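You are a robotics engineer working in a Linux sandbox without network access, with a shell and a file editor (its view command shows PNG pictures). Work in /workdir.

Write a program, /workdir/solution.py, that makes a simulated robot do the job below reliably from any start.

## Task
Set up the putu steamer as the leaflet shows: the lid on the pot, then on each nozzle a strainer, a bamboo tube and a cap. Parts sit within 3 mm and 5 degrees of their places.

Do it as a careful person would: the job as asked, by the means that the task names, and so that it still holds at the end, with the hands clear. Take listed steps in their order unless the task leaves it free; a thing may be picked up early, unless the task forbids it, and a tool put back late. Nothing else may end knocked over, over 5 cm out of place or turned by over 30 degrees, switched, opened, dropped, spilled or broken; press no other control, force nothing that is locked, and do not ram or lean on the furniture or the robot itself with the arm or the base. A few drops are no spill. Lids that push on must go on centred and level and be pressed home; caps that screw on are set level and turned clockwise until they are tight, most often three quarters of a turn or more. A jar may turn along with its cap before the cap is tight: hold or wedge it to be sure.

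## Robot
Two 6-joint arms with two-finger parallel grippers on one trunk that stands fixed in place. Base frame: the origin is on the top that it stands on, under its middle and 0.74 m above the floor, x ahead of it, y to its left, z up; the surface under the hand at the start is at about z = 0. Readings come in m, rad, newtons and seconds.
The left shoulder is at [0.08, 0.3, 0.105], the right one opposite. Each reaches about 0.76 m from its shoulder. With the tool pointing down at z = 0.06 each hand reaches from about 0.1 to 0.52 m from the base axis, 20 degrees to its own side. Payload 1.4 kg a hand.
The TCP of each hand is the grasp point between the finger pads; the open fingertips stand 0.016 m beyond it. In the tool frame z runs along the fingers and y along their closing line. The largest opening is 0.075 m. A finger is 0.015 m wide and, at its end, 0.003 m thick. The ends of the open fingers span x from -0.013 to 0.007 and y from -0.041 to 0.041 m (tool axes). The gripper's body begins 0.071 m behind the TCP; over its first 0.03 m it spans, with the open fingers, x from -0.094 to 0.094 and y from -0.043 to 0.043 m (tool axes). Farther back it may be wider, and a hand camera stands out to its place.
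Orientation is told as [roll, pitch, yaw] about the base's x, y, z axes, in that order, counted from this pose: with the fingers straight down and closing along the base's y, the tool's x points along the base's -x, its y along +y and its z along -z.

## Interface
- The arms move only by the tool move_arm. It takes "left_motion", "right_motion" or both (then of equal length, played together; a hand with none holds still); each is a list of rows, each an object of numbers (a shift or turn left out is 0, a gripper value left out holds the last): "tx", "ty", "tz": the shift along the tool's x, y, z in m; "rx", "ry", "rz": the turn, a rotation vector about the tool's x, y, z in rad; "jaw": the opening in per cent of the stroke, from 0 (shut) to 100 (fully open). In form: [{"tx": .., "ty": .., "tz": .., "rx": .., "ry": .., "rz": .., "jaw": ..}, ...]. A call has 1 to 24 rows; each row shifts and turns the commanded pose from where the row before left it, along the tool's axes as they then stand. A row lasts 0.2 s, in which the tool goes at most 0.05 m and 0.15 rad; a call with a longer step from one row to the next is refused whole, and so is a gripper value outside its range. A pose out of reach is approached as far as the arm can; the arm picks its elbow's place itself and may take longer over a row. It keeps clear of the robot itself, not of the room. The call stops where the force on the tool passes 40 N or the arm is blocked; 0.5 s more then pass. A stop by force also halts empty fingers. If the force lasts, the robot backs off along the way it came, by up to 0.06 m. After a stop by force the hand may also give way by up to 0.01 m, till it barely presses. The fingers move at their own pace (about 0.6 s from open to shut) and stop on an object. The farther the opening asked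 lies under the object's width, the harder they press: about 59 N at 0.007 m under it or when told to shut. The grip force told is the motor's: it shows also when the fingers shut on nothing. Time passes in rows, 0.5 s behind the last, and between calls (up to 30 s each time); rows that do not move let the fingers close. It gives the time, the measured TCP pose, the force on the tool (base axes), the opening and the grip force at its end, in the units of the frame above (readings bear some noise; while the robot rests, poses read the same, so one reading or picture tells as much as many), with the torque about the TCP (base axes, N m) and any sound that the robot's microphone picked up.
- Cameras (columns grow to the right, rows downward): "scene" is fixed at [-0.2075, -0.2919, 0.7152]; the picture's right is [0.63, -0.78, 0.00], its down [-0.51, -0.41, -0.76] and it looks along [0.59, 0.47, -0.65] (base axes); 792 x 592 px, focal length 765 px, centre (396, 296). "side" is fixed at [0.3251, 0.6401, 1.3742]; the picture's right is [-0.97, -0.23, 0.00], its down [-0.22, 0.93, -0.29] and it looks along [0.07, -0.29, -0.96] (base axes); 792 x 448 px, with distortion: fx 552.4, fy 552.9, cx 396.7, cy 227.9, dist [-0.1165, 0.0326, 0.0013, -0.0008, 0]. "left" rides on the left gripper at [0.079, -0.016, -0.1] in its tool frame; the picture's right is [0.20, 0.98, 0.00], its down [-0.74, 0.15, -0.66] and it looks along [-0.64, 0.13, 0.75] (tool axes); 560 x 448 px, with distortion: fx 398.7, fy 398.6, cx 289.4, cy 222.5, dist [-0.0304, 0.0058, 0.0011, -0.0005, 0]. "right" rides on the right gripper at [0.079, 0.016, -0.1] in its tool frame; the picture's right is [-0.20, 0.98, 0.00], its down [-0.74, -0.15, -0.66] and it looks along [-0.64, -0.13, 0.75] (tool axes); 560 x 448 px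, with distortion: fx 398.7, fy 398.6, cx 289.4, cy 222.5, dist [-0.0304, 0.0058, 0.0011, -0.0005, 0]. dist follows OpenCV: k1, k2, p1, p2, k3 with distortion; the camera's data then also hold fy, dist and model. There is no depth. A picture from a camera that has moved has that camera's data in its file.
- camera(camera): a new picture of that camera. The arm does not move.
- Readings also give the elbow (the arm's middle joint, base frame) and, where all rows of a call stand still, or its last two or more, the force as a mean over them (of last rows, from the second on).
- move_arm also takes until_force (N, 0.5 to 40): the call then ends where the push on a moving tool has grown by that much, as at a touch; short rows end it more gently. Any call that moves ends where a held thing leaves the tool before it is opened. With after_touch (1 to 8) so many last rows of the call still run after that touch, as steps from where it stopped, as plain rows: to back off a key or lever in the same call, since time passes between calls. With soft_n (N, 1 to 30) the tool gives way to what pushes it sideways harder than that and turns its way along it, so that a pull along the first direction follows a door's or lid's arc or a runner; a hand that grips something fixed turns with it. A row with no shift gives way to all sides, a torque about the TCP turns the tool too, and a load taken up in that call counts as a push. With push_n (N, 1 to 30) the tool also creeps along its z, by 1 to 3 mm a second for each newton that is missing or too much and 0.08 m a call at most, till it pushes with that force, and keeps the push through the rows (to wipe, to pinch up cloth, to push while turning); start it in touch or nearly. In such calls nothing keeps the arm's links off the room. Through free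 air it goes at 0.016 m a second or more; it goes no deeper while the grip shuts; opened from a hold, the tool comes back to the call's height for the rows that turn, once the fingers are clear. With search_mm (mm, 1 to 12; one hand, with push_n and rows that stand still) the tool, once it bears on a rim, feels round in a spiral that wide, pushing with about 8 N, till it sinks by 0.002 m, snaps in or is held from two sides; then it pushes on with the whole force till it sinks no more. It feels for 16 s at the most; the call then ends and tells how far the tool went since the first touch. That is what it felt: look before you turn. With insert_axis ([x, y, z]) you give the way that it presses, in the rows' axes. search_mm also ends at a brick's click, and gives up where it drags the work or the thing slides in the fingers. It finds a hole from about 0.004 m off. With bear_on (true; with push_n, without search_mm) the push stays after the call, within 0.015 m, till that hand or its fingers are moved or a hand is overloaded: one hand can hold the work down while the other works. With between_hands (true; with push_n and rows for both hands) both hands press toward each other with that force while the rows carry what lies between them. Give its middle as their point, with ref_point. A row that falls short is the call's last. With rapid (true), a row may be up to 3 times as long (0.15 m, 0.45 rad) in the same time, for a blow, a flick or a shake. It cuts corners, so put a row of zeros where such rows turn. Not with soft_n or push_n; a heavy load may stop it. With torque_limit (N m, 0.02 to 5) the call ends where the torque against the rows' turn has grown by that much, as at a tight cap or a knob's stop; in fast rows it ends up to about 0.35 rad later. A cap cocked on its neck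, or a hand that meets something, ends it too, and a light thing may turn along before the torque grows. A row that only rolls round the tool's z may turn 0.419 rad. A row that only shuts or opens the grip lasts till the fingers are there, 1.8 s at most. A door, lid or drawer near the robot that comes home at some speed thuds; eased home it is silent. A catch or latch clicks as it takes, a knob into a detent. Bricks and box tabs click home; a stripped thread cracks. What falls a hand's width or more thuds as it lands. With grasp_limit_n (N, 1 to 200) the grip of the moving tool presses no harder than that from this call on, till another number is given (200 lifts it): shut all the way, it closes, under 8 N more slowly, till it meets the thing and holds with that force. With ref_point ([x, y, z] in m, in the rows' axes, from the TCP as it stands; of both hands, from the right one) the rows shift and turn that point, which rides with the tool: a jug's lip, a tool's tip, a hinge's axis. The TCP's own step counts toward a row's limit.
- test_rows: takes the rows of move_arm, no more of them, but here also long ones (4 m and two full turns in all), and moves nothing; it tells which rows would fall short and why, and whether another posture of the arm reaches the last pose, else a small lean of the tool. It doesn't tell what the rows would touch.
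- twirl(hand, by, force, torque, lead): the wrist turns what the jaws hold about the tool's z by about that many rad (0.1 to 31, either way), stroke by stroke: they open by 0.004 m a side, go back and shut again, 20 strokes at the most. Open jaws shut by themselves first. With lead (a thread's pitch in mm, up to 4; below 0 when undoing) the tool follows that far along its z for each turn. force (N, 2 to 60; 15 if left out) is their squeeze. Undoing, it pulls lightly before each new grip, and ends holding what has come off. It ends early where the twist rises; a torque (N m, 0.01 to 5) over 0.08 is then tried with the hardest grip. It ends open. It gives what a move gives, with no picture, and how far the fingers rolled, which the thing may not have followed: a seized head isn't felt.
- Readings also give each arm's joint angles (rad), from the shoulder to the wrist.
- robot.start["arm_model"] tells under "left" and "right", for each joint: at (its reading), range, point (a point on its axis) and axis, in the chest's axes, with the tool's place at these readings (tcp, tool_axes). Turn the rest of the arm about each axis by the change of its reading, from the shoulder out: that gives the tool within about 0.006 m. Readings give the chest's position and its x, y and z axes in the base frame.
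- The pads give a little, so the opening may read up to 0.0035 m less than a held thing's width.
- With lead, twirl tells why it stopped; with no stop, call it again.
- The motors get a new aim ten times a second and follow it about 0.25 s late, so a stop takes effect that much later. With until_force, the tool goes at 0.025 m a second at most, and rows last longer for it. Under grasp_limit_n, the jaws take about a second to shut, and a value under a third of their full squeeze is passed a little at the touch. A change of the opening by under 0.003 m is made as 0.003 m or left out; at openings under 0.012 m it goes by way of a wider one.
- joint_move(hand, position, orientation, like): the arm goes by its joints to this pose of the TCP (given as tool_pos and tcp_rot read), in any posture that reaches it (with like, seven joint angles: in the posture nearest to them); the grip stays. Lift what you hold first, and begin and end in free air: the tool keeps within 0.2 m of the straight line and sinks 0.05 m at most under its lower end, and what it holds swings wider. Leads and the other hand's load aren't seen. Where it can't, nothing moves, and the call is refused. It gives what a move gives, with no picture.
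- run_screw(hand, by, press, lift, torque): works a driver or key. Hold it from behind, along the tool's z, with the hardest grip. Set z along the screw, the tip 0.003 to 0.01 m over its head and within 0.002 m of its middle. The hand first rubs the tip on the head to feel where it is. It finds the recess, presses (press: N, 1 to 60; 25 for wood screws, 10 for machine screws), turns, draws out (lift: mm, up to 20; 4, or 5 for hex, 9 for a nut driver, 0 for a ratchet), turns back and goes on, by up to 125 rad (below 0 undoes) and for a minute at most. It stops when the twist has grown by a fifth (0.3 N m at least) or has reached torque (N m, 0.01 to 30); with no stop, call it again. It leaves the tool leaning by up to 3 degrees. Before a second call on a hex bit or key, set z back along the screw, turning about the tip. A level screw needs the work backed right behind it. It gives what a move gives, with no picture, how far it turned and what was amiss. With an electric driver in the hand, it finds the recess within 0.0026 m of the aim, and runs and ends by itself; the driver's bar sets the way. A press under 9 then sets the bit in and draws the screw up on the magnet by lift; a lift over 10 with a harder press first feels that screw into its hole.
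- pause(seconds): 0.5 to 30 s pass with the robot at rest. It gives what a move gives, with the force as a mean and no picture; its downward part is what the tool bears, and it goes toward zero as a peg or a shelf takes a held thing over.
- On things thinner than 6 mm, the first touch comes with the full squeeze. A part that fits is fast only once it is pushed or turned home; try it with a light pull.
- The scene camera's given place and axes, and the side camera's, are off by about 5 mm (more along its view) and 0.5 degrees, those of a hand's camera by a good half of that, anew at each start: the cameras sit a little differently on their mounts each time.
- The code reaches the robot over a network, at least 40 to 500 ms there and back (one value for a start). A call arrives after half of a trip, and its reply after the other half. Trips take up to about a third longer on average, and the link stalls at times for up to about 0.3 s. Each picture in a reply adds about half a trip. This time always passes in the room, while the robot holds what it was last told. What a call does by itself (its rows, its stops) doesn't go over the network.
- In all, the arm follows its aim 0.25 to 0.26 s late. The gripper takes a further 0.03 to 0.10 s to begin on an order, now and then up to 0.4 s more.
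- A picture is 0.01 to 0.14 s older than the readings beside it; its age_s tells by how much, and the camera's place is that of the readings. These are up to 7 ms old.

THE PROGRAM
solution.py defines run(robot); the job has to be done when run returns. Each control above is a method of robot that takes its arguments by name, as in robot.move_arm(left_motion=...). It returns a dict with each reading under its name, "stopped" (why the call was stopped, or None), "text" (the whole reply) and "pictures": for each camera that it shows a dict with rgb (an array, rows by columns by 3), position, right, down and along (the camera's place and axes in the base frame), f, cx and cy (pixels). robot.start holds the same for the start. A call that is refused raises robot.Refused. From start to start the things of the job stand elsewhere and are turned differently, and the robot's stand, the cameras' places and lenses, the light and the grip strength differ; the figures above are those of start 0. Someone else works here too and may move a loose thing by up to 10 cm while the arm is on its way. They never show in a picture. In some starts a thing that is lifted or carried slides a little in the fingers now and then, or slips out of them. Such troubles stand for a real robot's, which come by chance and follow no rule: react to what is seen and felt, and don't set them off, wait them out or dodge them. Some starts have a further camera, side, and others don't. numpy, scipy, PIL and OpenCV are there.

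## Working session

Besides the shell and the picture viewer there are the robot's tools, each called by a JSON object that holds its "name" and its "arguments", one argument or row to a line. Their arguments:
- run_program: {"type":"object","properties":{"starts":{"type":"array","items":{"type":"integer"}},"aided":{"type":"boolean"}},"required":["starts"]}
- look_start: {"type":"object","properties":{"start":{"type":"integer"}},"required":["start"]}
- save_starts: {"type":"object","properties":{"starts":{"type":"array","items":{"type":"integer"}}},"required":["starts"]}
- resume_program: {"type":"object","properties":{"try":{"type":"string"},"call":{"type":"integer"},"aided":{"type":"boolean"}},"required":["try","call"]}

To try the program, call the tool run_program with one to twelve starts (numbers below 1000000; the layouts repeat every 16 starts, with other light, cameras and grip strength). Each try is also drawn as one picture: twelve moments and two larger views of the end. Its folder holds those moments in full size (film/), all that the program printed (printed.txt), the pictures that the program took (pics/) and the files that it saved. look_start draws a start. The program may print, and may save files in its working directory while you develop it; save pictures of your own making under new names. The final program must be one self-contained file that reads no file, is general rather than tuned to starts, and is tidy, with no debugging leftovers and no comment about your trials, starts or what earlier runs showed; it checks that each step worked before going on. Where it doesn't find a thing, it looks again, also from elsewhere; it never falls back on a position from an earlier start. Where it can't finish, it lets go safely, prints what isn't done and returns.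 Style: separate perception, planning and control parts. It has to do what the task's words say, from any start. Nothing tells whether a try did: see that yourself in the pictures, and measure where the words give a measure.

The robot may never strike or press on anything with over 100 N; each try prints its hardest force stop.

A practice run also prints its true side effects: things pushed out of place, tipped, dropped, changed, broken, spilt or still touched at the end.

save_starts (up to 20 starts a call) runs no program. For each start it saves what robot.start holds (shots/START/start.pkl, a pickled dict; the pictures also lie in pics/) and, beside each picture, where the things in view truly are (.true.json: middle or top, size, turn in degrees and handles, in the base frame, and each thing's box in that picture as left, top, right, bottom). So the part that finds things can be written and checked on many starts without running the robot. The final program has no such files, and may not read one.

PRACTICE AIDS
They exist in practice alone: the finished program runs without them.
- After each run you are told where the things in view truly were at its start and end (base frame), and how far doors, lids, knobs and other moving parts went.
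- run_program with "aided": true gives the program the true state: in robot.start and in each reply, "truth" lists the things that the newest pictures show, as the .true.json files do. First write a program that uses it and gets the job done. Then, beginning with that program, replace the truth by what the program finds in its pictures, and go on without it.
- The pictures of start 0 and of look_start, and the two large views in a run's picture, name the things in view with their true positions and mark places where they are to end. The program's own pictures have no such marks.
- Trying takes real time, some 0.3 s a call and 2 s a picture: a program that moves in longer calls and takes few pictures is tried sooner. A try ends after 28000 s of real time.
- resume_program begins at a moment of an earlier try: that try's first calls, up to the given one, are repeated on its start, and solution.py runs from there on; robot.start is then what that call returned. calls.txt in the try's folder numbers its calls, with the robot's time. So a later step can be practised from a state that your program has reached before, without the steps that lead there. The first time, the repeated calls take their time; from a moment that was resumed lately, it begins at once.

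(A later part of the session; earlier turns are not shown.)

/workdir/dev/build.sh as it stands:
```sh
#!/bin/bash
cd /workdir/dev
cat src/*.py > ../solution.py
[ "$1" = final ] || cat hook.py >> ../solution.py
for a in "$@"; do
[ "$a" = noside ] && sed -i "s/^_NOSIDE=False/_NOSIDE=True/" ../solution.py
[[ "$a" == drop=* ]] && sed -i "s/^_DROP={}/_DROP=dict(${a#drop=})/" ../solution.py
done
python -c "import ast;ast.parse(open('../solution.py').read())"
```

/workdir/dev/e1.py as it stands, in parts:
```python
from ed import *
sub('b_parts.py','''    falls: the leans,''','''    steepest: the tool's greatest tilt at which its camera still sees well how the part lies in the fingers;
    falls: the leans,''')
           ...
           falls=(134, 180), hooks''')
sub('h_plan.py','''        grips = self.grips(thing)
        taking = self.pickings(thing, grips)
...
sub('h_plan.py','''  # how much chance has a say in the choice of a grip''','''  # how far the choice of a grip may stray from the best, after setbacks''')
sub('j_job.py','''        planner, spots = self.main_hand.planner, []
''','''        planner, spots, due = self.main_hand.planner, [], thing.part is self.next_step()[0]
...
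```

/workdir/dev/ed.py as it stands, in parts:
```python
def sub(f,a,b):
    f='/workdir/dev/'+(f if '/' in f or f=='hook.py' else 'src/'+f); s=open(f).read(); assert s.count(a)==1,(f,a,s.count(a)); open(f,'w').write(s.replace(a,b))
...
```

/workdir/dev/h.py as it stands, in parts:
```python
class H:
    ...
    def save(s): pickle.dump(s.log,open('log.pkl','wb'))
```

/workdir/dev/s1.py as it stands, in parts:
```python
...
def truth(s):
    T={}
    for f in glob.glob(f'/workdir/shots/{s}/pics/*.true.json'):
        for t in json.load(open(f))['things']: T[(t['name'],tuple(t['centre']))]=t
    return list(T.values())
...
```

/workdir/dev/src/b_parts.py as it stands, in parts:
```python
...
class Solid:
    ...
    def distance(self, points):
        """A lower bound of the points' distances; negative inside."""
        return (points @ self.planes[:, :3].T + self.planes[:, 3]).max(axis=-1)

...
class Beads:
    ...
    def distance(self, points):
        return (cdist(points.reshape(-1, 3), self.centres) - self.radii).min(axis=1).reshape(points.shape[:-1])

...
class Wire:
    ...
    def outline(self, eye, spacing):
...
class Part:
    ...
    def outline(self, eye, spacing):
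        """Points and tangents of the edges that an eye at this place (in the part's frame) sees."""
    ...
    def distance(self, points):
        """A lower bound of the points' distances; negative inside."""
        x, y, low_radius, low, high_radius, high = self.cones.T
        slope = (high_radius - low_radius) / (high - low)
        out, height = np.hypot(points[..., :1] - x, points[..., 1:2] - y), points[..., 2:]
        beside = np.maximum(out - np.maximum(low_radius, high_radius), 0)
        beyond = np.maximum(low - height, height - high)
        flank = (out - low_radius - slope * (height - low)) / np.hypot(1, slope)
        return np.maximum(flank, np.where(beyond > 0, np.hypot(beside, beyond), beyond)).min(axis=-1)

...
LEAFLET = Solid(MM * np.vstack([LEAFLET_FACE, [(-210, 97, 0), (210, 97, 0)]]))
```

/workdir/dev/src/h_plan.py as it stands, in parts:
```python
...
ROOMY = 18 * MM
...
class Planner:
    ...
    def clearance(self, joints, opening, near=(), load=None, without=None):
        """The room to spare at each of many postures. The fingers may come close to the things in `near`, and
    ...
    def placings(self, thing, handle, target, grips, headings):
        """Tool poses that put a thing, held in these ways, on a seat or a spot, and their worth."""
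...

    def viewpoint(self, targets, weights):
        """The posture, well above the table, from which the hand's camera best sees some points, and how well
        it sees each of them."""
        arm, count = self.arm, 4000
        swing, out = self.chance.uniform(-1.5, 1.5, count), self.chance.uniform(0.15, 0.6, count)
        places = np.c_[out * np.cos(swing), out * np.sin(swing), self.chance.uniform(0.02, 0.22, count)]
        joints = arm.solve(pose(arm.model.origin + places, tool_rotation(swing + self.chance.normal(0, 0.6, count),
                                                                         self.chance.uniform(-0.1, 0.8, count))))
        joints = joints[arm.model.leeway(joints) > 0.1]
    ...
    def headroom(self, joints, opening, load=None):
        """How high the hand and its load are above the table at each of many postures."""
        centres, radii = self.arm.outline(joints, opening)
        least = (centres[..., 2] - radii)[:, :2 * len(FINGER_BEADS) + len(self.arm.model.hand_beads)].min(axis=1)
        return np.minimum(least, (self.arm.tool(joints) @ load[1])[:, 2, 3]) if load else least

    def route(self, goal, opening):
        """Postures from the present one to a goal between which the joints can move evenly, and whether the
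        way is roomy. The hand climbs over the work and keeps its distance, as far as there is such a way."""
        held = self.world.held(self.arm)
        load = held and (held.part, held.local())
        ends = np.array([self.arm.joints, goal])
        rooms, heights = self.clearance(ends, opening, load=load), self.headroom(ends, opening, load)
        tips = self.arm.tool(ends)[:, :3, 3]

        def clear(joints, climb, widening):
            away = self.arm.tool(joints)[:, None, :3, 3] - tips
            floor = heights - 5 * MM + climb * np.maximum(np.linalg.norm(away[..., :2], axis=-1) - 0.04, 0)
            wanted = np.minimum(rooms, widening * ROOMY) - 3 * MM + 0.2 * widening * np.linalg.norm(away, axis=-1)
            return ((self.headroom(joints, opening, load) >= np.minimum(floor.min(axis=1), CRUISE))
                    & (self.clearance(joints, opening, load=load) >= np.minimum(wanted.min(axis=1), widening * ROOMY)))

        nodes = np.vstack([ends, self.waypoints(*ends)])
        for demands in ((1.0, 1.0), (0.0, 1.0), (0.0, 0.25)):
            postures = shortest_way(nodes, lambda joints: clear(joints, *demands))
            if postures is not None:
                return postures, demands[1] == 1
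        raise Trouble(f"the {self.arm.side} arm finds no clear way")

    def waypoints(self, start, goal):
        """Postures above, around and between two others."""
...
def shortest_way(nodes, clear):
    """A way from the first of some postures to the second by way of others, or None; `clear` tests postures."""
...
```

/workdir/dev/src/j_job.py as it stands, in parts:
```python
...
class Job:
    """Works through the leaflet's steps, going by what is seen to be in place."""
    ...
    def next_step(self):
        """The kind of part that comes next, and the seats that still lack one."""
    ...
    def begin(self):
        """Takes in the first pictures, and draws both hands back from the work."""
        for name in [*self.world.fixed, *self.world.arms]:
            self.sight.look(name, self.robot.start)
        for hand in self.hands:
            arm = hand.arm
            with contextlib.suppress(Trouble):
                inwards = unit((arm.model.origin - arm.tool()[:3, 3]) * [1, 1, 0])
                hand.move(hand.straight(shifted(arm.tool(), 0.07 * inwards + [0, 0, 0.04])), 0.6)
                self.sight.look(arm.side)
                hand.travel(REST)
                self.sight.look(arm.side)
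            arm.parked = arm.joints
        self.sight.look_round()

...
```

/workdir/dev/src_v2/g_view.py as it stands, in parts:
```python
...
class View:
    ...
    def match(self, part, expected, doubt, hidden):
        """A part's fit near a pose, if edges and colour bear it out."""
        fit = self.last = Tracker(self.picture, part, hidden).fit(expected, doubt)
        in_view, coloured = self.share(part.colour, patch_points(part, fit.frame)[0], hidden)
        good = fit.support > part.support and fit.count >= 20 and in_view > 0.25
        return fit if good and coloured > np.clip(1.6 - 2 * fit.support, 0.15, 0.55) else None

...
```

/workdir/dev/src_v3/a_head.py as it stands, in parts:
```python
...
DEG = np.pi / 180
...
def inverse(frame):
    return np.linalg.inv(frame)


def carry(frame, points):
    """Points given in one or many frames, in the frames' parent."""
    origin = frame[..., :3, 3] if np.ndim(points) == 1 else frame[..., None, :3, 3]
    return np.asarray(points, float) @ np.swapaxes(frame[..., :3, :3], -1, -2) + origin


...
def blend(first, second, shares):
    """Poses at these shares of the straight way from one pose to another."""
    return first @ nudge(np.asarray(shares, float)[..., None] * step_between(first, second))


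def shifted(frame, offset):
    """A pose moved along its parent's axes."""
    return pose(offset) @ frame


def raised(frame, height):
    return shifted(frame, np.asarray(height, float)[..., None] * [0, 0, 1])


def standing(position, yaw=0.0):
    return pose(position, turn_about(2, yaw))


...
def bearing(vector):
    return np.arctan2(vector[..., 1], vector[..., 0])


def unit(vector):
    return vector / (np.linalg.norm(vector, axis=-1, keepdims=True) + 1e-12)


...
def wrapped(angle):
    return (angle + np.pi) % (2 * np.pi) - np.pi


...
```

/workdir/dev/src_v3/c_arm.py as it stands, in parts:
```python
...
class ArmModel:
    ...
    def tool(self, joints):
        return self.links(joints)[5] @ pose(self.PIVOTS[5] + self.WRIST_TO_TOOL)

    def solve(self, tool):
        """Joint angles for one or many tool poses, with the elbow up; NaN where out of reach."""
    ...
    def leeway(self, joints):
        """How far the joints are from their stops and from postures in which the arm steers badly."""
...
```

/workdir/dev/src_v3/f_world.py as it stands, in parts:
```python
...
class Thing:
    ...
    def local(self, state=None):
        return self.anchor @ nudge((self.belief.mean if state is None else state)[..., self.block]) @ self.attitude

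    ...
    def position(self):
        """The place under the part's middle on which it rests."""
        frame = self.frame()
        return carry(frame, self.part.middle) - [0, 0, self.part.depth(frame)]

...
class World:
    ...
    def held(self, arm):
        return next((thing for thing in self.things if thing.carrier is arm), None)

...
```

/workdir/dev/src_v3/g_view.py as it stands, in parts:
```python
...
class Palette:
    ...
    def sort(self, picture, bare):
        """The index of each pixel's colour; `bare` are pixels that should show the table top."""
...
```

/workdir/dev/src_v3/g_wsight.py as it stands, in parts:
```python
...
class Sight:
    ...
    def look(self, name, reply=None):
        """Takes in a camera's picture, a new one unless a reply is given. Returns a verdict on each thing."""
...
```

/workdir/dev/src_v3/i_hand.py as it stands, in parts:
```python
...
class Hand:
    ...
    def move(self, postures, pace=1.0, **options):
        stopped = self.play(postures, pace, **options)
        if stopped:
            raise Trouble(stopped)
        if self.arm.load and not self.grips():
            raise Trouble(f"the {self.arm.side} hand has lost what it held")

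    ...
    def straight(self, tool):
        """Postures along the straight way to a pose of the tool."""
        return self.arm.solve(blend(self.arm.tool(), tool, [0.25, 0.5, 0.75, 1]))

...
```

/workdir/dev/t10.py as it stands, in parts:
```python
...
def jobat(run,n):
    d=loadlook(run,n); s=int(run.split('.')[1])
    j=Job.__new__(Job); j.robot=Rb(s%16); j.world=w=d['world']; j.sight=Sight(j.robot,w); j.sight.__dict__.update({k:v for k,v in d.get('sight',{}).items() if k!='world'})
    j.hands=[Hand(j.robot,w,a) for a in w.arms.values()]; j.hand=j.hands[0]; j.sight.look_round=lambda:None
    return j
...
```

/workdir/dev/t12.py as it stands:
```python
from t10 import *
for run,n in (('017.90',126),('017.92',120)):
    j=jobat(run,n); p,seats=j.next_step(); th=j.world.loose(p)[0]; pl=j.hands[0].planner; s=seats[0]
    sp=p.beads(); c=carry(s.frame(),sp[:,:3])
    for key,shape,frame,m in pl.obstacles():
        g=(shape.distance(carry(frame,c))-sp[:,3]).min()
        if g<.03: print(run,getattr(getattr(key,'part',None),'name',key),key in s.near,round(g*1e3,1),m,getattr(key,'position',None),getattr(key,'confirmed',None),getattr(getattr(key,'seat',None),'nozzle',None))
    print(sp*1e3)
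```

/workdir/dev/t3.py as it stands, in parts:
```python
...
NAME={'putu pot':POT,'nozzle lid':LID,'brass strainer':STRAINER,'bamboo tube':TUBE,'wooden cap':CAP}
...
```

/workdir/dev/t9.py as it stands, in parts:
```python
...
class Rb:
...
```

```bash
cd /workdir/dev; cat > e2.py <<'E'
from ed import *
sub('b_parts.py','''        beside = np.maximum(out - np.maximum(low_radius, high_radius), 0)
        beyond = np.maximum(low - height, height - high)
''','''        beyond = np.maximum(low - height, height - high)
        apart = np.hypot(np.maximum(out - np.maximum(low_radius, high_radius), 0), np.maximum(beyond, 0))
''')
sub('b_parts.py','''np.where(beyond > 0, np.hypot(beside, beyond), beyond)''','''np.where(apart > 0, apart, beyond)''')
E
python e2.py; ./build.sh; python t12.py | grep 017; cd ..; echo ---81; sed -n 358,380p runs/017_start81/log.txt | cut -c1-220; echo ---83; sed -n 22,48p runs/017_start83/log.txt | cut -c1-220; echo ---85; sed -n 1,24p runs/017_start85/log.txt | cut -c1-160;  sed -n 236,275p runs/017_start85/log.txt | cut -c1-200
```

```text
017.90 tube True -9.8 0.003 [0.4513 0.0274 0.0778] True 0
017.92 tube True -9.8 0.003 [0.3522 0.2425 0.0779] True 2
---81
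    c291 539s l m10 at[421.5 144.7 191.2] t25 err[0.9 0.1 -3.4] F[-0 -0 -1] gap57.6 
  #119 left c292 0.4s tub:0.82[7 -2 -1] str:0.93[6 -2 0]
      miss [-0.6 0.1 -0.9] lean 0.6
fill tube (cpu 94)
  #120 scene c293 0.3s lid:0.90[6 -2 -0] tub:0.74[7 -1 0] tub:0.78[7 -2 0] cap:0.76[6 -1 -1] cap:0.70[6 -2 0] str:0.87[6 -2 0] str:0.86[7 -1 0]
  #121 side c294 0.3s lid:0.96[6 -2 -0] tub:0.74[7 -2 0] tub:0.77[7 -1 0] cap:0.75[6 -1 -1] cap:0.73[7 -2 -0] str:0.71[6 -2 0]
take tube[0.162 -0.043 0.000] (cpu 96)
    c295 548s l m18 at[157.2 -25.1 116.4] t25 err[-0.2 1.7 -1.2] F[1 -1 -0] gap69.6 
  #122 left c296 0.4s tub:GONE0.02 DEL:tub[0.16 -0.04 0.00]
TROUBLE the tube isn't where it was
recover (cpu 97)
    c297 551s l m10 at[153.2 -13.2 166.5] t25 err[-0.2 0.6 -3.7] F[-0 0 -1] gap69.6 
  #123 left c298 0.3s NEW:tub[0.08 -0.07 -0.00][7 -5 -0]
  #124 scene c299 0.4s lid:0.89[6 -2 -0] tub:0.73[7 -1 0] tub:0.77[7 -2 0] tub:0.91[6 -3 -0] cap:0.71[6 -1 -1] cap:0.69[7 -2 -0] cap:0.73[6 -2 0] str:0.87[6 -2 0] str:0.86[7 -1 0]
  #125 side c300 0.3s lid:0.89[6 -2 -0] tub:0.75[7 -1 0] tub:0.53[7 -2 0] tub:0.68[7 -3 0] cap:0.61[6 -2 0] str:0.74[6 -2 0] str:0.77[6 -1 0]
fill tube (cpu 98)
  #126 scene c301 0.4s lid:0.89[6 -2 -0] tub:0.75[7 -1 0] tub:0.77[7 -2 0] tub:0.95[7 -3 0] cap:0.73[6 -1 -1] cap:0.68[7 -2 -1] cap:0.76[6 -2 0] str:0.87[6 -2 0] str:0.86[6 -1 0]
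  #127 side c302 0.3s lid:0.91[6 -2 -0] tub:0.69[7 -1 0] tub:0.55[7 -2 0] tub:0.68[7 -3 0] cap:0.55[6 -2 0] str:0.76[6 -2 0] str:0.78[6 -1 0]
take tube[0.398 -0.015 0.000] (cpu 100)
    c303 559s l m13 at[382.8 -0.9 118.8] t25 err[-4.1 1.8 0.7] F[-2 1 0] gap69.6 
  #128 left c304 0.2s tub:0.86[7 -1 0]
    c305 560s l m4 at[384.5 -0.1 119.3] t25 err[-2.5 2.3 1.5] F[-0 0 -0] gap69.6 
    c306 562s l m4 at[386.7 -1.1 117.7] t25 err[-0.5 1.1 0.0] F[-1 1 0] gap69.6 
---83
    c17 37s l m15 at[383.2 240.3 173.5] t17 err[-1.5 -0.2 0.3] F[-1 -1 -1] gap75.0 
    c18 41s l m15 at[469.6 499.0 167.1] t29 err[-0.5 -1.3 1.6] F[-1 -1 -2] gap75.0 
  #13 left c19 0.3s lid:0.66[-8 4 -1] str:0.93s19[-8 4 -0] str:0.96[-9 4 -1]
fill lid (cpu 12)
  #14 scene c20 1.3s lid:0.81[-7 4 -0] tub:0.86[-7 1 0] cap:0.64[-7 0 -0] cap:0.68[-8 1 0] str:0.91[-8 4 -0] str:0.98[-8 3 -0] str:0.94[-8 4 -1]
  #15 side c21 0.3s lid:0.67[-6 2 -0] pot:0.81[-5 0 -0] tub:0.61[-6 -3 -0] tub:0.63[-7 -2 0] tub:0.57[-7 -2 -0] cap:0.71[-7 -2 0] cap:0.65[-7 -2 -0] cap:0.49[-8 -1 0]
take lid[0.670 0.429 -0.000] (cpu 14)
    c22 45s l m1 at[472.5 496.0 164.5] t28 err[-0.2 -1.1 1.8] F[0 0 0] gap48.1 
    c23 48s l m12 at[643.5 431.8 75.7] t45 err[-1.8 1.5 2.1] F[-3 -1 -0] gap48.1 
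  #16 left c24 0.3s lid:HIDDEN0.09
  #17 scene c25 1.3s lid:GONE0.07 pot:0.83[-5 0 -0] tub:0.82[-7 -2 -0] cap:0.83x30[-7 -2 0] cap:0.68[-8 -1 0] str:0.91[-6 2 -0] str:0.97[-6 1 -0] str:0.94[-6 2 -1] NEW:lid[0.72 0.50 0.00][-2 0 -1] DEL:lid[0.67 0.43 -0.00
  #18 side c26 0.7s lid:0.77[-2 0 -1] pot:0.83[-5 -0 -0] tub:0.64[-5 -3 -0] tub:0.66[-7 -2 -0] tub:0.59[-7 -2 -0] cap:0.73[-7 -3 0] cap:0.61[-7 -3 0] cap:0.51[-8 -2 0]
TROUBLE the planned grip on the lid doesn't fit any more
recover (cpu 16)
    c27 54s l m11 at[622.4 430.3 122.8] t44 err[0.8 -1.6 -6.9] F[0 -1 -1] gap48.1 
  #19 left c28 0.4s lid:0.66[-6 -1 -0]
  #20 scene c29 0.2s lid:0.82[-6 1 -0] pot:0.77[-5 -0 -0] tub:0.80[-6 -2 -0] cap:0.63[-7 -3 -0] cap:0.60[-8 -2 0] str:0.88[-6 1 -0] str:0.98[-6 0 -0] str:0.94[-6 1 -1]
  #21 side c30 0.2s lid:0.73[-6 1 -0] pot:0.83[-5 -0 -0] tub:0.61[-5 -4 -0] tub:0.68[-6 -2 -0] tub:0.58[-7 -2 -0] cap:0.73[-7 -3 0] cap:0.62[-7 -3 -0] cap:0.49[-7 -2 0]
fill lid (cpu 17)
  #22 scene c31 0.4s lid:0.81[-5 1 -0] pot:0.79[-5 -1 -0] tub:0.82[-6 -3 -0] cap:0.63[-7 -3 -0] cap:0.59[-7 -2 0] str:0.90[-6 1 -0] str:0.98[-6 -0 -0] str:0.94[-6 1 -1]
  #23 side c32 0.2s lid:0.75[-5 1 -0] pot:0.82[-5 -1 -0] tub:0.62[-5 -4 -0] tub:0.69[-6 -3 -0] tub:0.56[-7 -2 -0] cap:0.71[-7 -3 0] cap:0.63[-7 -3 -0] cap:0.52[-7 -2 0]
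take lid[0.721 0.505 -0.000] (cpu 18)
    c33 58s l m1 at[623.0 431.6 122.7] t44 err[0.9 -1.5 -6.6] F[0 -0 -0] gap48.1 
    c34 60s l m9 at[691.3 490.8 75.5] t55 err[0.8 -2.0 3.4] F[-2 -1 -0] gap48.1 
  #24 left c35 0.3s lid:0.75[-5 1 -0]
    c36 62s l m4 at[691.1 492.7 73.2] t55 err[0.7 -0.8 1.2] F[2 0 0] gap48.1 
    c37 65s l m9 at[711.0 499.8 37.6] t55 err[0.0 -1.2 4.8] F[-3 -0 -0] gap48.1 
---85
begin (cpu 0)
  #1 scene c0 1.8s NEW:pot[0.34 0.23 0.00][-7 -16 -1] NEW:tub[0.23 0.00 0.00][-6 -7 0] NEW:tub[0.38 -0.04 0.00][-5 -8 0] NEW:tub[0.50 0.10 0.00][-9 -6 0] NEW:ca
  #2 side c0 1.4s pot:0.78[-7 -16 -1] tub:0.58[-6 -7 0] tub:0.74[-5 -8 0] tub:0.77[-9 -6 0] cap:0.69[-4 -3 0] NEW:lid[0.61 0.34 0.00][-4 16 -1] NEW:cap[0.16 0.2
  #3 left c0 0.4s NEW:str[0.49 0.51 -0.00][-7 2 -1] NEW:str[0.43 0.46 0.00][-6 2 -0] DEL:str[0.43 0.44 0.00]
  #4 right c0 0.3s
    c1 6s l m8 at[133.4 471.2 157.3] t-0 err[0.3 1.3 -0.8] F[-1 0 1] gap74.9 
  #5 left c2 0.7s str:1.00[-5 3 -1] str:1.00[-3 2 -0]
    c3 9s l j0 at[133.0 469.3 157.2] t-0 err F[-1 -1 -1] gap74.9 
    c4 12s l m12 at[222.9 296.6 226.0] t26 err[-0.8 -0.6 -1.7] F[0 -0 -1] gap74.9 
  #6 left c5 1.2s lid:0.73[-6 3 -0] pot:0.78[-7 1 -0] tub:0.86[-5 3 -0] str:0.99[-10 3 -1] str:0.99[-9 2 -0]
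    c6 17s r m8 at[325.9 -300.1 157.3] t-3 err[2.7 -0.6 -1.4] F[1 0 0] gap74.9 
  #7 right c7 0.2s
    c8 18s r j0 at[326.2 -300.0 157.2] t-3 err F[1 1 1] gap74.9 
    c9 22s r m10 at[229.4 -299.7 226.9] t27 err[1.6 0.3 0.1] F[0 -1 2] gap74.9 
  #8 right c10 0.2s
  #9 scene c11 0.4s pot:0.85[-8 1 -0] tub:0.88[-6 -7 0] tub:0.82[-5 -8 0] tub:0.83[-5 3 -0] cap:0.77[-3 -5 0] cap:0.70[-4 -3 0] str:0.95[-10 -7 -0] str:0.99[-10
  #10 side c12 0.4s lid:0.66[-6 4 -0] pot:0.72x17[-5 2 -1] tub:0.61[-5 -8 0] tub:0.78x24[-4 3 -0] cap:0.61[-3 -5 0] cap:0.73[-4 -3 0] NEW:tub[0.23 0.01 0.00][-6
    c13 30s l m18 at[126.7 140.6 180.6] t14 err[0.4 0.4 1.5] F[1 -0 1] gap74.9 
  #11 left c14 0.6s tub:0.85[-4 1 -0] tub:0.95[-4 3 -0] tub:0.84[-4 0 -0] cap:0.75[-4 -1 0] cap:0.77[-5 0 0] str:0.97s19[-5 1 -0]
    c15 35s l m13 at[157.3 155.3 171.8] t11 err[-1.1 -0.8 0.9] F[-1 0 1] gap74.9 
    c16 39s l m13 at[198.5 180.6 164.9] t11 err[-0.2 -1.2 0.6] F[-0 0 1] gap74.9 
  #12 left c17 0.4s lid:0.74[-7 4 -0] pot:0.84[-6 2 -1] cap:0.73[-6 1 -0] str:1.00[-4 2 -0]
    c18 45s l m17 at[464.6 356.4 129.8] t18 err[-2.3 -1.7 0.9] F[-1 -1 -1] gap74.9 
  #13 left c19 0.3s lid:0.81[-7 5 -0] str:0.94s19[-9 4 -0] str:GONE0.14 DEL:str[0.43 0.46 0.00]
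fill tube (cpu 52)
  #83 scene c186 0.3s lid:0.92[-7 2 -1] tub:0.76[-4 0 -0] tub:0.90[-4 -0 0] cap:0.69[-4 -0 -1] cap:0.77[-5 0 -0] cap:0.66[-7 1 -0]
  #84 side c187 0.2s lid:0.94[-7 2 -1] tub:0.70[-4 0 0] tub:0.61[-4 -0 0] cap:0.58[-4 -0 -1] cap:0.69[-5 0 -0] str:0.83[-9 2 -0] str:0.88[-8 1 -0]
take tube[0.230 0.007 0.000] (cpu 54)
    c188 380s l m18 at[224.3 21.4 119.1] t25 err[2.6 -0.4 1.1] F[0 -0 1] gap69.7 
  #85 left c189 0.2s tub:0.93[-3 0 0] tub:0.79[-4 -0 0] cap:0.80x38[-4 -1 -1]
    c190 383s l m4 at[224.4 21.3 118.0] t25 err[2.6 -0.4 0.3] F[1 -1 0] gap69.7 
    c191 387s l m10 at[230.0 11.4 70.0] t25 err[2.5 0.2 3.1] F[-0 0 -0] gap69.7 
  #86 left c192 0.2s tub:0.78[-4 -0 0] cap:0.81[-4 -1 -0]
    c193 389s l m4 at[230.2 11.0 66.8] t25 err[2.6 -0.3 3.2] F[-0 0 0] gap69.7 
    c194 391s l m4 at[228.4 11.3 63.5] t25 err[0.8 0.0 -0.1] F[-1 3 0] gap69.7 
    c195 393s l m1 at[228.2 11.3 62.8] t25 err[0.6 0.0 -0.9] F[-0 0 1] gap43.7 
    c196 395s l m7 at[229.0 11.6 82.1] t24 err[0.7 0.3 -5.7] F[0 -0 -1] gap43.7 
  #87 left c197 0.3s tub:0.92[-4 0 -0] tub*:0.72[-4 0 0]t1 cap:0.83[-4 -1 -0]
put tube[0.231 0.007 0.019] seat1 (cpu 55)
TROUBLE the left arm finds no clear way
recover (cpu 68)
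    c198 411s l m6 at[228.3 10.8 92.7] t23 err[-0.1 -0.7 -4.3] F[-0 -0 -1] gap43.7 
set_down tube[0.231 0.007 0.030] (cpu 68)
lay tube[0.231 0.007 0.030] spot[0.23 0.01 0.00]L0 (cpu 68)
    c199 413s l m5 at[229.2 10.5 77.7] t24 err[1.7 -1.0 0.4] F[1 -0 0] gap43.7 
  #88 left c200 0.3s tub:0.91[-4 0 -0] tub*:0.72[-4 -0 1] cap:0.82[-4 -1 -0]
    c201 416s l m5 at[229.2 9.9 70.7] t25 err[1.5 -1.4 3.4] F[0 0 -0] gap43.7 
    c202 418s l m4 at[228.5 10.8 67.0] t25 err[0.7 -0.6 -0.3] F[-0 -0 -0] gap43.7 
    c203 420s l m6 at[228.6 10.5 62.2] t25 err[1.2 -1.0 2.0] F[-0 -1 2] gap43.7 
    c204 421s l m1 at[228.6 10.3 62.2] t25 err[0.5 -0.1 0.7] F[-0 -0 1] gap57.7 
    c205 424s l m10 at[222.8 21.0 110.4] t25 err[-0.2 0.1 -5.8] F[-1 -1 -0] gap57.7 
  #89 left c206 0.3s tub:0.89[-4 0 -0] cap:0.81[-4 -1 -0] NEW:tub[0.23 0.01 -0.00][-4 -1 -0]
  #90 scene c207 0.2s lid:0.87[-8 2 -1] tub:0.89[-4 -1 -0] cap:0.79[-4 -1 -0] cap:0.75[-5 0 -0] cap:0.64[-7 1 -0] str:0.77[-9 2 -0]
  #91 side c208 0.3s lid:0.95[-7 2 -1] tub:0.71[-4 -0 0] tub:0.69[-7 3 -0] cap:0.61[-7 1 -0] str:0.88[-9 2 -0] str:0.92[-8 1 -0]
fill tube (cpu 69)
  #92 scene c209 0.2s lid:0.82[-7 2 -1] tub:0.89[-4 -1 -0] cap:0.70[-4 -1 -0] cap:0.75[-5 -0 -0] cap:0.67[-7 1 -0] str:0.74[-9 2 -0]
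  #93 side c210 0.3s lid:0.95[-7 2 -1] tub:0.64[-3 0 0] tub:0.67[-6 3 -0] cap:0.63[-7 1 -0] str:0.82[-9 2 -0] str:0.87[-8 1 -0]
take tube[0.232 0.005 -0.000] (cpu 71)
    c211 432s l m4 at[224.5 19.8 117.7] t25 err[1.1 -0.8 0.1] F[-0 0 -0] gap69.7 
  #94 left c212 0.2s tub:0.88[-3 0 0] tub:0.80[-4 -1 -0] cap:0.81[-4 -1 -0]
    c213 435s l m4 at[224.9 19.8 117.5] t25 err[1.4 -0.8 0.1] F[-1 0 -1] gap69.7 
    c214 438s l m10 at[232.3 9.6 69.1] t25 err[2.4 -0.9 2.7] F[-0 -0 -0] gap69.7 
  #95 left c215 0.2s tub:0.79[-4 -1 -0] cap:0.84[-4 -1 -0]
    c216 441s l m4 at[232.0 8.5 66.3] t25 err[2.7 -1.6 2.8] F[-0 0 0] gap69.7 
```

```bash
cd /workdir/dev; cat > t13.py <<'E'
from t10 import *
j=jobat('017.85',88); p,seats=j.next_step(); h=j.hands[0]; th=j.world.held(h.arm); pl=h.planner; h.handle=p.handle
h.arm.joints=h.arm.solve(raised(h.arm.tool(),.004))
for s in seats:
    tools,w=pl.placings(th,h.handle,s,inverse(th.local()),s.headings)
    T=raised(tools[w.argmax()],s.depth+.015); q=h.arm.solve(T)
    print(s.nozzle,s.place,w.max(),np.degrees(bearing(T[:3,2])),q,h.arm.model.leeway(q),h.arm.joints)
    load=(th.part,th.local()); ends=np.array([h.arm.joints,q])
    print(pl.clearance(ends,h.arm.opening,load=load),pl.headroom(ends,h.arm.opening,load))
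    for k in range(3):
        t=time.time()
        try: print(pl.route(q,h.arm.opening))
        except Trouble as e: print(e)
        print(time.time()-t)
E
python t13.py; ls ../runs/017_start85/ ../runs/017_start85/film; grep -n "leaflet" ../runs/017_start85/*.txt | head -3 | cut -c1-200; python - <<'E'
from PIL import Image
ims=[Image.open(f'/workdir/shots/5/pics/000_{n}.png').convert('RGB') for n in ('scene','right','side')]
W=Image.new('RGB',(1352,1040)); W.paste(ims[0],(0,0)); W.paste(ims[1],(792,0)); W.paste(ims[2],(0,592)); W.save('/workdir/v/a.png')
E
```

```text
1 [0.3795 0.3982 0.0778] 2.4897969036881578 12.342502312935721 [-0.2946  0.0185  1.5985  1.0728  1.5419 -0.0754] 0.46315024510678215 [ 1.0229  0.0275  1.9704  0.6849  1.5296 -0.0046]
[0.0156 0.0096] [0.0194 0.1178]
(array([[ 1.0229,  0.0275,  1.9704,  0.6849,  1.5296, -0.0046],
       [ 0.6017,  0.011 ,  1.6702,  0.7947,  1.449 , -0.0949],
       [-0.0902,  0.0556,  1.3756,  0.8032,  1.5265,  0.0022],
       [-0.2946,  0.0185,  1.5985,  1.0728,  1.5419, -0.0754]]), True)
2.33297061920166
(array([[ 1.0229,  0.0275,  1.9704,  0.6849,  1.5296, -0.0046],
       [ 0.9629,  0.0451,  1.7989,  0.664 ,  1.4952, -0.0485],
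       [-0.0138,  0.0041,  1.407 ,  1.0294,  1.5099, -0.135 ],
       [-0.1455, -0.0002,  1.4894,  1.0289,  1.7315,  0.0742],
       [-0.2946,  0.0185,  1.5985,  1.0728,  1.5419, -0.0754]]), True)
1.9750101566314697
(array([[ 1.0229,  0.0275,  1.9704,  0.6849,  1.5296, -0.0046],
       [ 0.3239, -0.1548,  1.5605,  0.6974,  1.482 , -0.039 ],
       [-0.1601, -0.0272,  1.4886,  0.9809,  1.6044,  0.0399],
       [-0.2946,  0.0185,  1.5985,  1.0728,  1.5419, -0.0754]]), True)
1.0953538417816162
2 [0.2998 0.3262 0.078 ] 2.4625675375677574 0.28301948009355893 [-0.1171 -0.3227  1.8848  1.1332  1.5233 -0.1022] 0.40284983344120007 [ 1.0229  0.0275  1.9704  0.6849  1.5296 -0.0046]
[0.0156 0.0097] [0.0194 0.118 ]
(array([[ 1.0229,  0.0275,  1.9704,  0.6849,  1.5296, -0.0046],
       [ 0.6556, -0.1014,  1.7513,  0.8542,  1.5606, -0.0445],
       [ 0.3011, -0.2279,  1.7513,  1.1212,  1.4563, -0.188 ],
       [-0.1171, -0.3227,  1.8848,  1.1332,  1.5233, -0.1022]]), True)
0.4458627700805664
(array([[ 1.0229,  0.0275,  1.9704,  0.6849,  1.5296, -0.0046],
       [ 0.8515, -0.0953,  1.9079,  0.7182,  1.436 , -0.1439],
       [-0.0349, -0.3418,  1.8544,  1.1217,  1.6369, -0.0665],
       [-0.1171, -0.3227,  1.8848,  1.1332,  1.5233, -0.1022]]), True)
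0.6026830673217773
(array([[ 1.0229,  0.0275,  1.9704,  0.6849,  1.5296, -0.0046],
       [ 0.5508, -0.1186,  1.7591,  0.8552,  1.4558,  0.0138],
       [-0.0325, -0.3525,  1.8036,  1.1858,  1.5547, -0.0237],
       [-0.1171, -0.3227,  1.8848,  1.1332,  1.5233, -0.1022]]), True)
1.317467212677002
../runs/017_start85/:
calls.txt
film
film.png
log.txt
looks
pics
printed.txt
solution.py

../runs/017_start85/film:
00_0s.png
01_51s.png
02_76s.png
03_118s.png
04_173s.png
05_236s.png
06_326s.png
07_416s.png
08_480s.png
09_594s.png
10_675s.png
11_764s.png
```

View /workdir/v/a.png

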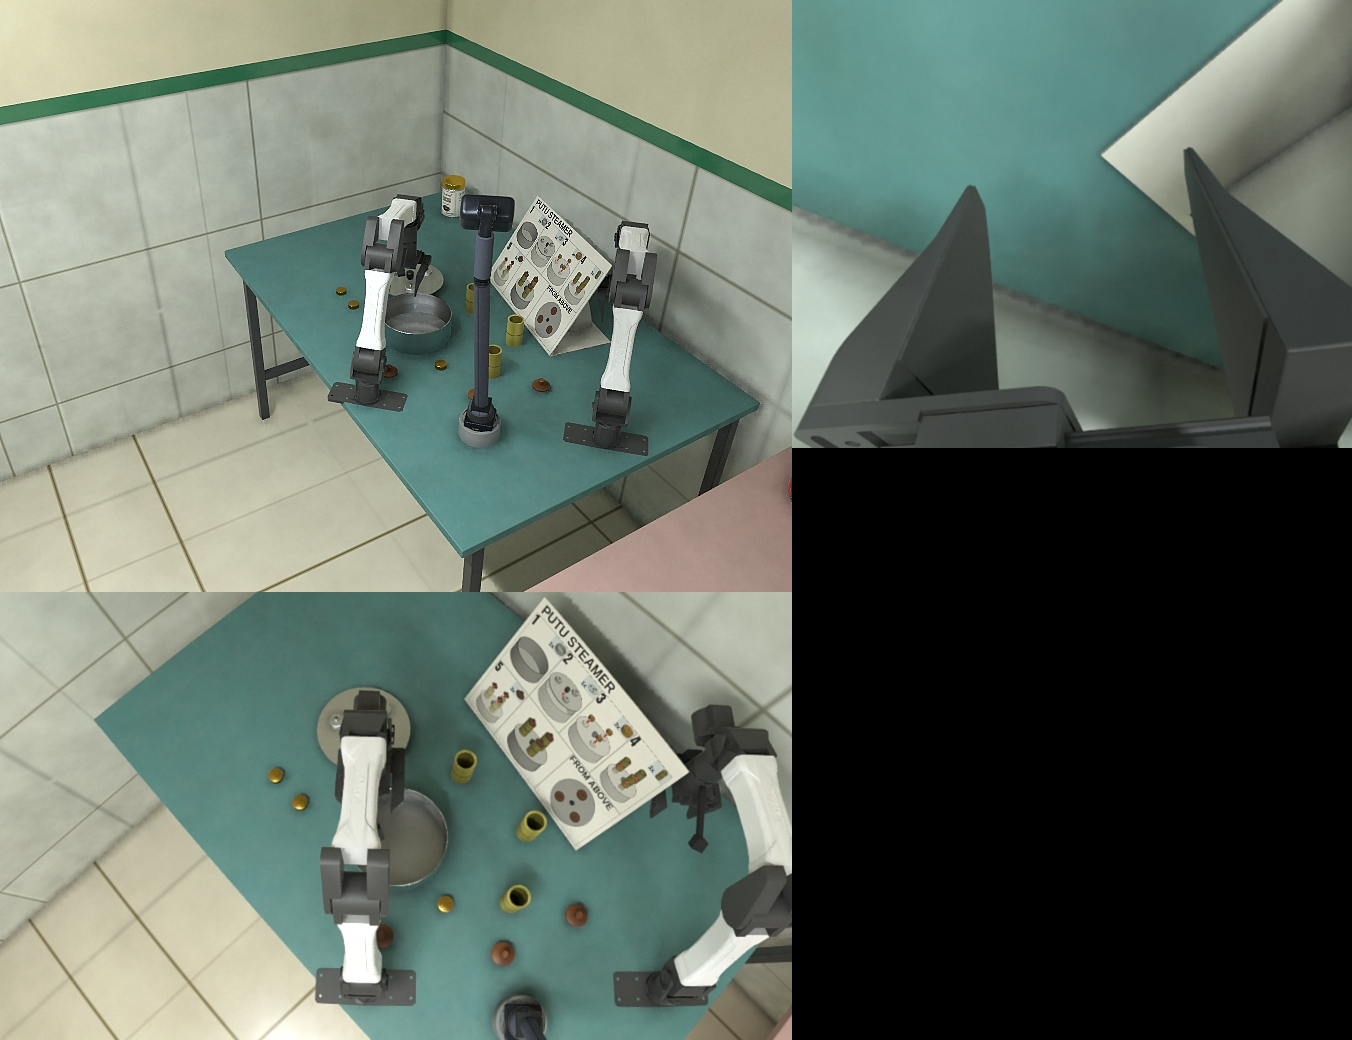

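```bash
cd /workdir/dev; cat > t13.py <<'E'
from t10 import *
j=jobat('017.85',87); p,seats=j.next_step(); h=j.hands[0]; th=j.world.held(h.arm); pl=h.planner; h.handle=p.handle
print([(t.part.name,t.position.round(3),t.confirmed) for t in j.world.things], j.world.leaflet[:3,3], j.hands[1].arm.parked)
for s in seats[:1]:
    tools,w=pl.placings(th,h.handle,s,inverse(th.local()),s.headings)
    print(np.round(w[w>0],2))
    for i in np.argsort(-w)[:3]:
      T=raised(tools[i],s.depth+.015); q=h.arm.solve(T)
      print(s.nozzle,s.place,w.max(),np.degrees(bearing(T[:3,2])),q,h.arm.model.leeway(q),h.arm.joints)
      load=(th.part,th.local()); ends=np.array([h.arm.joints,q])
      print(pl.clearance(ends,h.arm.opening,load=load),pl.headroom(ends,h.arm.opening,load))
      for k in range(8):
        t=time.time()
        try: r=pl.route(q,h.arm.opening); print(len(r[0]),r[1],end=' ')
        except Trouble as e: print(e,end=' ')
        print(round(time.time()-t,1),end='; ')
      print()
E
python t13.py
```

```text
[('tube', array([ 0.381, -0.032, -0.   ]), True), ('tube', array([0.403, 0.293, 0.078]), True), ('cap', array([ 0.203, -0.128, -0.   ]), True), ('cap', array([ 0.123,  0.027, -0.   ]), True), ('strainer', array([0.379, 0.399, 0.09 ]), True), ('lid', array([0.36 , 0.339, 0.067]), True), ('strainer', array([0.402, 0.294, 0.09 ]), True), ('tube', array([0.231, 0.007, 0.019]), True), ('pot', array([ 0.362,  0.338, -0.   ]), True), ('strainer', array([0.299, 0.326, 0.091]), True), ('cap', array([ 0.193,  0.225, -0.   ]), True)] [ 0.5552 -0.0868  0.    ] [ 0.0021 -0.5463  1.8014  1.3956  1.5715  0.0035]
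[2.02 1.68 1.79 2.08 2.27 2.41 2.46 2.49 2.48 2.45 2.38 2.23]
1 [0.3795 0.3983 0.0778] 2.489333777329632 12.254772959093156 [-0.296   0.0205  1.5947  1.0743  1.54   -0.0778] 0.46167142840012376 [ 1.0243  0.0322  1.9614  0.7001  1.5322 -0.0033]
[0.0155 0.0096] [0.0194 0.1178]
4 True 2.7; 5 True 1.7; 4 True 1.0; 4 True 3.9; 4 True 2.1; 5 True 2.1; 5 True 1.4; 4 True 2.1; 
1 [0.3795 0.3983 0.0778] 2.489333777329632 24.315074595417023 [-0.2723  0.0217  1.5936  1.0769  1.6378  0.1342] 0.4591409559553321 [ 1.0243  0.0322  1.9614  0.7001  1.5322 -0.0033]
[0.0155 0.0096] [0.0194 0.1178]
5 True 6.3; 5 True 3.4; 4 True 0.7; 5 True 1.6; 4 True 0.8; the left arm finds no clear way 15.6; 3 False 16.5; 5 True 1.8; 
1 [0.3795 0.3983 0.0778] 2.489333777329632 0.19626374030395802 [-0.3191  0.0316  1.5807  1.0956  1.4442 -0.2906] 0.44040768705951927 [ 1.0243  0.0322  1.9614  0.7001  1.5322 -0.0033]
[0.0155 0.0096] [0.0194 0.1178]
4 True 1.0; 4 True 2.2; 3 True 3.7; 6 True 5.7; 4 True 2.0; 5 True 0.7; 4 True 3.4; 4 True 1.4; 
```

```bash
cd /workdir/dev; cat > t14.py <<'E'
from t10 import *
import re,glob
def problems():
    for d in sorted(glob.glob('/workdir/runs/01[67]_*')):
        L=open(d+'/log.txt').read().split('\n'); run=d.split('/')[-1].replace('_start','.')
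        for i,l in enumerate(L):
            m=re.match(r'put (tube|cap).*seat(\d)',l)
            if m:
                k=i-1
                while not re.match(r'  #\d+ (left|right)',L[k]): k-=1
                yield run,int(L[k].split()[0][1:]),int(m.group(2))
P=list(problems())[int(sys.argv[1])::2]; res=[]
for run,n,noz in P:
    try: j=jobat(run,n)
    except Exception as e: continue
    p,seats=j.next_step(); h=j.hands[0]; th=j.world.held(h.arm)
    if not th: continue
    for a in j.world.arms.values():
        if not hasattr(a,'parked'): a.parked=a.joints
    pl=h.planner; s=[s for s in seats if s.nozzle==noz][0]
    tools,w=pl.placings(th,p.handle,s,inverse(th.local()),s.headings)
    q=h.arm.solve(raised(tools[w.argmax()],s.depth+.015))
    for k in range(2):
        t=time.process_time()
        try: r=pl.route(q,h.arm.opening); ok=1+r[1]; ln=np.abs(np.diff(r[0],axis=0)).max(axis=1).sum()/np.abs(q-h.arm.joints).max()
        except Trouble as e: ok=0; ln=np.nan
        res.append((ok,time.process_time()-t,ln))
r=np.array(res); print(len(r),'fail',(r[:,0]==0).sum(),'tight',(r[:,0]==1).sum(),'time mean',r[:,1].mean().round(2),'max',np.sort(r[:,1])[-4:].round(1),'len',np.nanmean(r[:,2]).round(2))
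E
python t14.py 0 & python t14.py 1; wait
```

```text
62 fail 0 tight 0 time mean 0.84 max [2.8 3.  3.2 4.7] len 1.09
62 fail 0 tight 1 time mean 1.31 max [ 4.7  4.8  5.7 13.4] len 1.12
```

```bash
cd /workdir/dev; cat > e3.py <<'E'
from ed import *
sub('h_plan.py','''        nodes = np.vstack([ends, self.waypoints(*ends)])
        for demands in ((1.0, 1.0), (0.0, 1.0), (0.0, 0.25)):
            postures = shortest_way(nodes, lambda joints: clear(joints, *demands))
''','''        for demands in ((1.0, 1.0), (1.0, 1.0), (0.0, 1.0), (0.0, 0.25), (0.0, 0.25)):
            postures = shortest_way(np.vstack([ends, self.waypoints(*ends)]), lambda joints: clear(joints, *demands))
''')
sub('h_plan.py','''    def viewpoint(self, targets, weights):''','''    def retreat(self):
        """A pose a little above the tool's and towards the arm's foot, or to a side where that leaves more room."""
        tool = self.arm.tool()
        headings = bearing(self.arm.model.origin - tool[:3, 3]) + DEG * np.array([0, -30, 30, -60, 60, -90, 90])
        ends = shifted(tool, carry(standing([0, 0, 0], headings), [0.07, 0, 0.04]))
        room = sum(np.minimum(self.clearance(self.arm.solve(blend(tool, ends, share)), self.arm.opening), ROOMY)
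                   for share in (0.25, 0.5, 0.75, 1))
        return ends[np.nan_to_num(room, nan=-1).argmax()]

    def viewpoint(self, targets, weights):''')
sub('j_job.py','''                inwards = unit((arm.model.origin - arm.tool()[:3, 3]) * [1, 1, 0])
                hand.move(hand.straight(shifted(arm.tool(), 0.07 * inwards + [0, 0, 0.04])), 0.6)
''','''                hand.move(hand.straight(hand.planner.retreat()), 0.6)
''')
E
python e3.py; ./build.sh; cat > t15.py <<'E'
from t9 import *
for s in map(int,sys.argv[1:]):
    j=Job(Rb(s)); w=j.world
    for name in [*w.fixed,*w.arms]: j.sight.look(name,j.robot.start)
    T=[t for t in truth(s) if NAME.get(t['name']) is None]
    L=standing([*T[0]['centre'][:2],0],T[0]['yaw']*DEG) if T else None
    out=[]
    for h in j.hands:
        a=h.arm; e=h.planner.retreat(); t0=a.tool(); d=e[:3,3]-t0[:3,3]
        inw=bearing(a.model.origin-t0[:3,3]); ang=wrapped(bearing(d)-inw)/DEG
        def gap(end):
            q=a.solve(blend(t0,end,np.linspace(0,1,5))); c,r=a.outline(q,a.opening)
            return ((LEAFLET.distance(carry(inverse(L),c))-r).min(axis=1)*1e3).round()
        st=shifted(t0,[.07*np.cos(inw),.07*np.sin(inw),.04])
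        if L is not None and (abs(ang)>1 or gap(st).min()<30): out.append(f'{a.side} {ang:.0f} old{gap(st)} new{gap(e)}')
    print(s,*out,flush=True)
E
cat t6.py | head -20; python t15.py $(seq 0 2 31) > a.txt 2>&1 & python t15.py $(seq 1 2 31) > b.txt 2>&1; wait; cat a.txt b.txt | sort -n
```

```text
from lib import *
from t3 import NAME
from s1 import truth
def truthworld(s):
    st=pickle.load(open(f'/workdir/shots/{s}/start.pkl','rb')); w=World(st)
    for t in truth(s):
        p=NAME.get(t['name'])
        if p is None: w.leaflet=standing([*t['centre'][:2],0],t['yaw']*DEG); continue
        th=Thing(p,w.belief,standing([*t['centre'][:2],0],(t['yaw']+90)*DEG),spreads(.1,2,1,.3)); th.confirmed=True; w.things.append(th)
    for a in w.arms.values(): w.belief.mean[a.sag]=-a.SAG
    return w
def desc(T):
    z=T[:3,2]; return f't{np.degrees(np.arctan2(-T[2,0],-T[2,2])):.0f}'
if __name__=='__main__':
  for s in range(16):
    w=truthworld(s); t0=time.time(); pl={k:Planner(w,a) for k,a in w.arms.items()}; pot=w.of(POT)[0]; lid=w.of(LID)[0]; out=[]
    def do(th,seat):
        sc,g=pl['left'].grip(th,seat)
        if sc<0:
            sr,g=pl['right'].grip(th,seat); out.append(f'[{th.part.name} {th.position[:2].round(2)} R:{sr:.1f}]')
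0 left -30 old[299. 314. 329. 344. 359.] new[299. 318. 338. 357. 377.] right -0 old[-6.  8. 21. 34. 48.] new[-6.  8. 21. 34. 48.]
1
2 right -60 old[121. 133. 145. 157. 169.] new[121. 114. 107. 100.  93.]
3 right -60 old[ 88. 101. 113. 125. 137.] new[88. 82. 76. 69. 63.]
4 right -60 old[100. 112. 125. 138. 151.] new[100.  94.  89.  84.  78.]
5 right -60 old[-30. -26. -25. -11.  -4.] new[-30. -37. -33. -31. -28.]
6 right -30 old[44. 50. 59. 69. 79.] new[44. 40. 40. 39. 39.]
7 right -30 old[ 7. 20. 34. 47. 60.] new[ 7. 12. 17. 22. 27.]
8 right -60 old[ 58.  70.  83.  95. 108.] new[58. 52. 46. 40. 35.]
9
10
11 left -30 old[261. 277. 293. 309. 325.] new[261. 281. 300. 320. 340.] right -0 old[ 6. 22. 38. 54. 66.] new[ 6. 22. 38. 54. 66.]
12 right -30 old[ 94. 105. 116. 126. 137.] new[94. 95. 97. 98. 99.]
13 right -60 old[22. 36. 48. 49. 49.] new[22. 21. 19. 15.  4.]
14 right -0 old[22. 34. 47. 59. 71.] new[22. 34. 47. 59. 71.]
15 right -60 old[ 86.  97. 108. 120. 131.] new[86. 78. 70. 63. 55.]
16 right -0 old[-6.  8. 21. 34. 48.] new[-6.  8. 21. 34. 48.]
17
18 right -60 old[123. 135. 147. 159. 170.] new[123. 116. 109. 102.  95.]
19 right -60 old[ 88. 101. 113. 125. 137.] new[88. 82. 76. 69. 63.]
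20 right -60 old[100. 113. 126. 138. 151.] new[100.  94.  89.  84.  78.]
21 right -30 old[-27. -23. -21.  -6.   1.] new[-27. -29. -34. -27. -22.]
22 right -30 old[44. 49. 59. 69. 78.] new[44. 40. 40. 39. 39.]
23 right -30 old[ 7. 20. 34. 47. 60.] new[ 7. 12. 17. 22. 27.]
24 right -60 old[ 58.  70.  83.  95. 108.] new[58. 52. 46. 40. 35.]
25
26
27 right -30 old[ 3. 19. 35. 51. 67.] new[ 3. 23. 27. 43. 60.]
28 right -30 old[ 94. 105. 116. 126. 137.] new[94. 95. 97. 98. 99.]
29 right -60 old[22. 36. 48. 49. 49.] new[22. 21. 19. 15.  4.]
30 right -0 old[22. 34. 47. 59. 71.] new[22. 34. 47. 59. 71.]
31 right -30 old[ 85.  96. 108. 119. 131.] new[85. 87. 89. 91. 93.]
```

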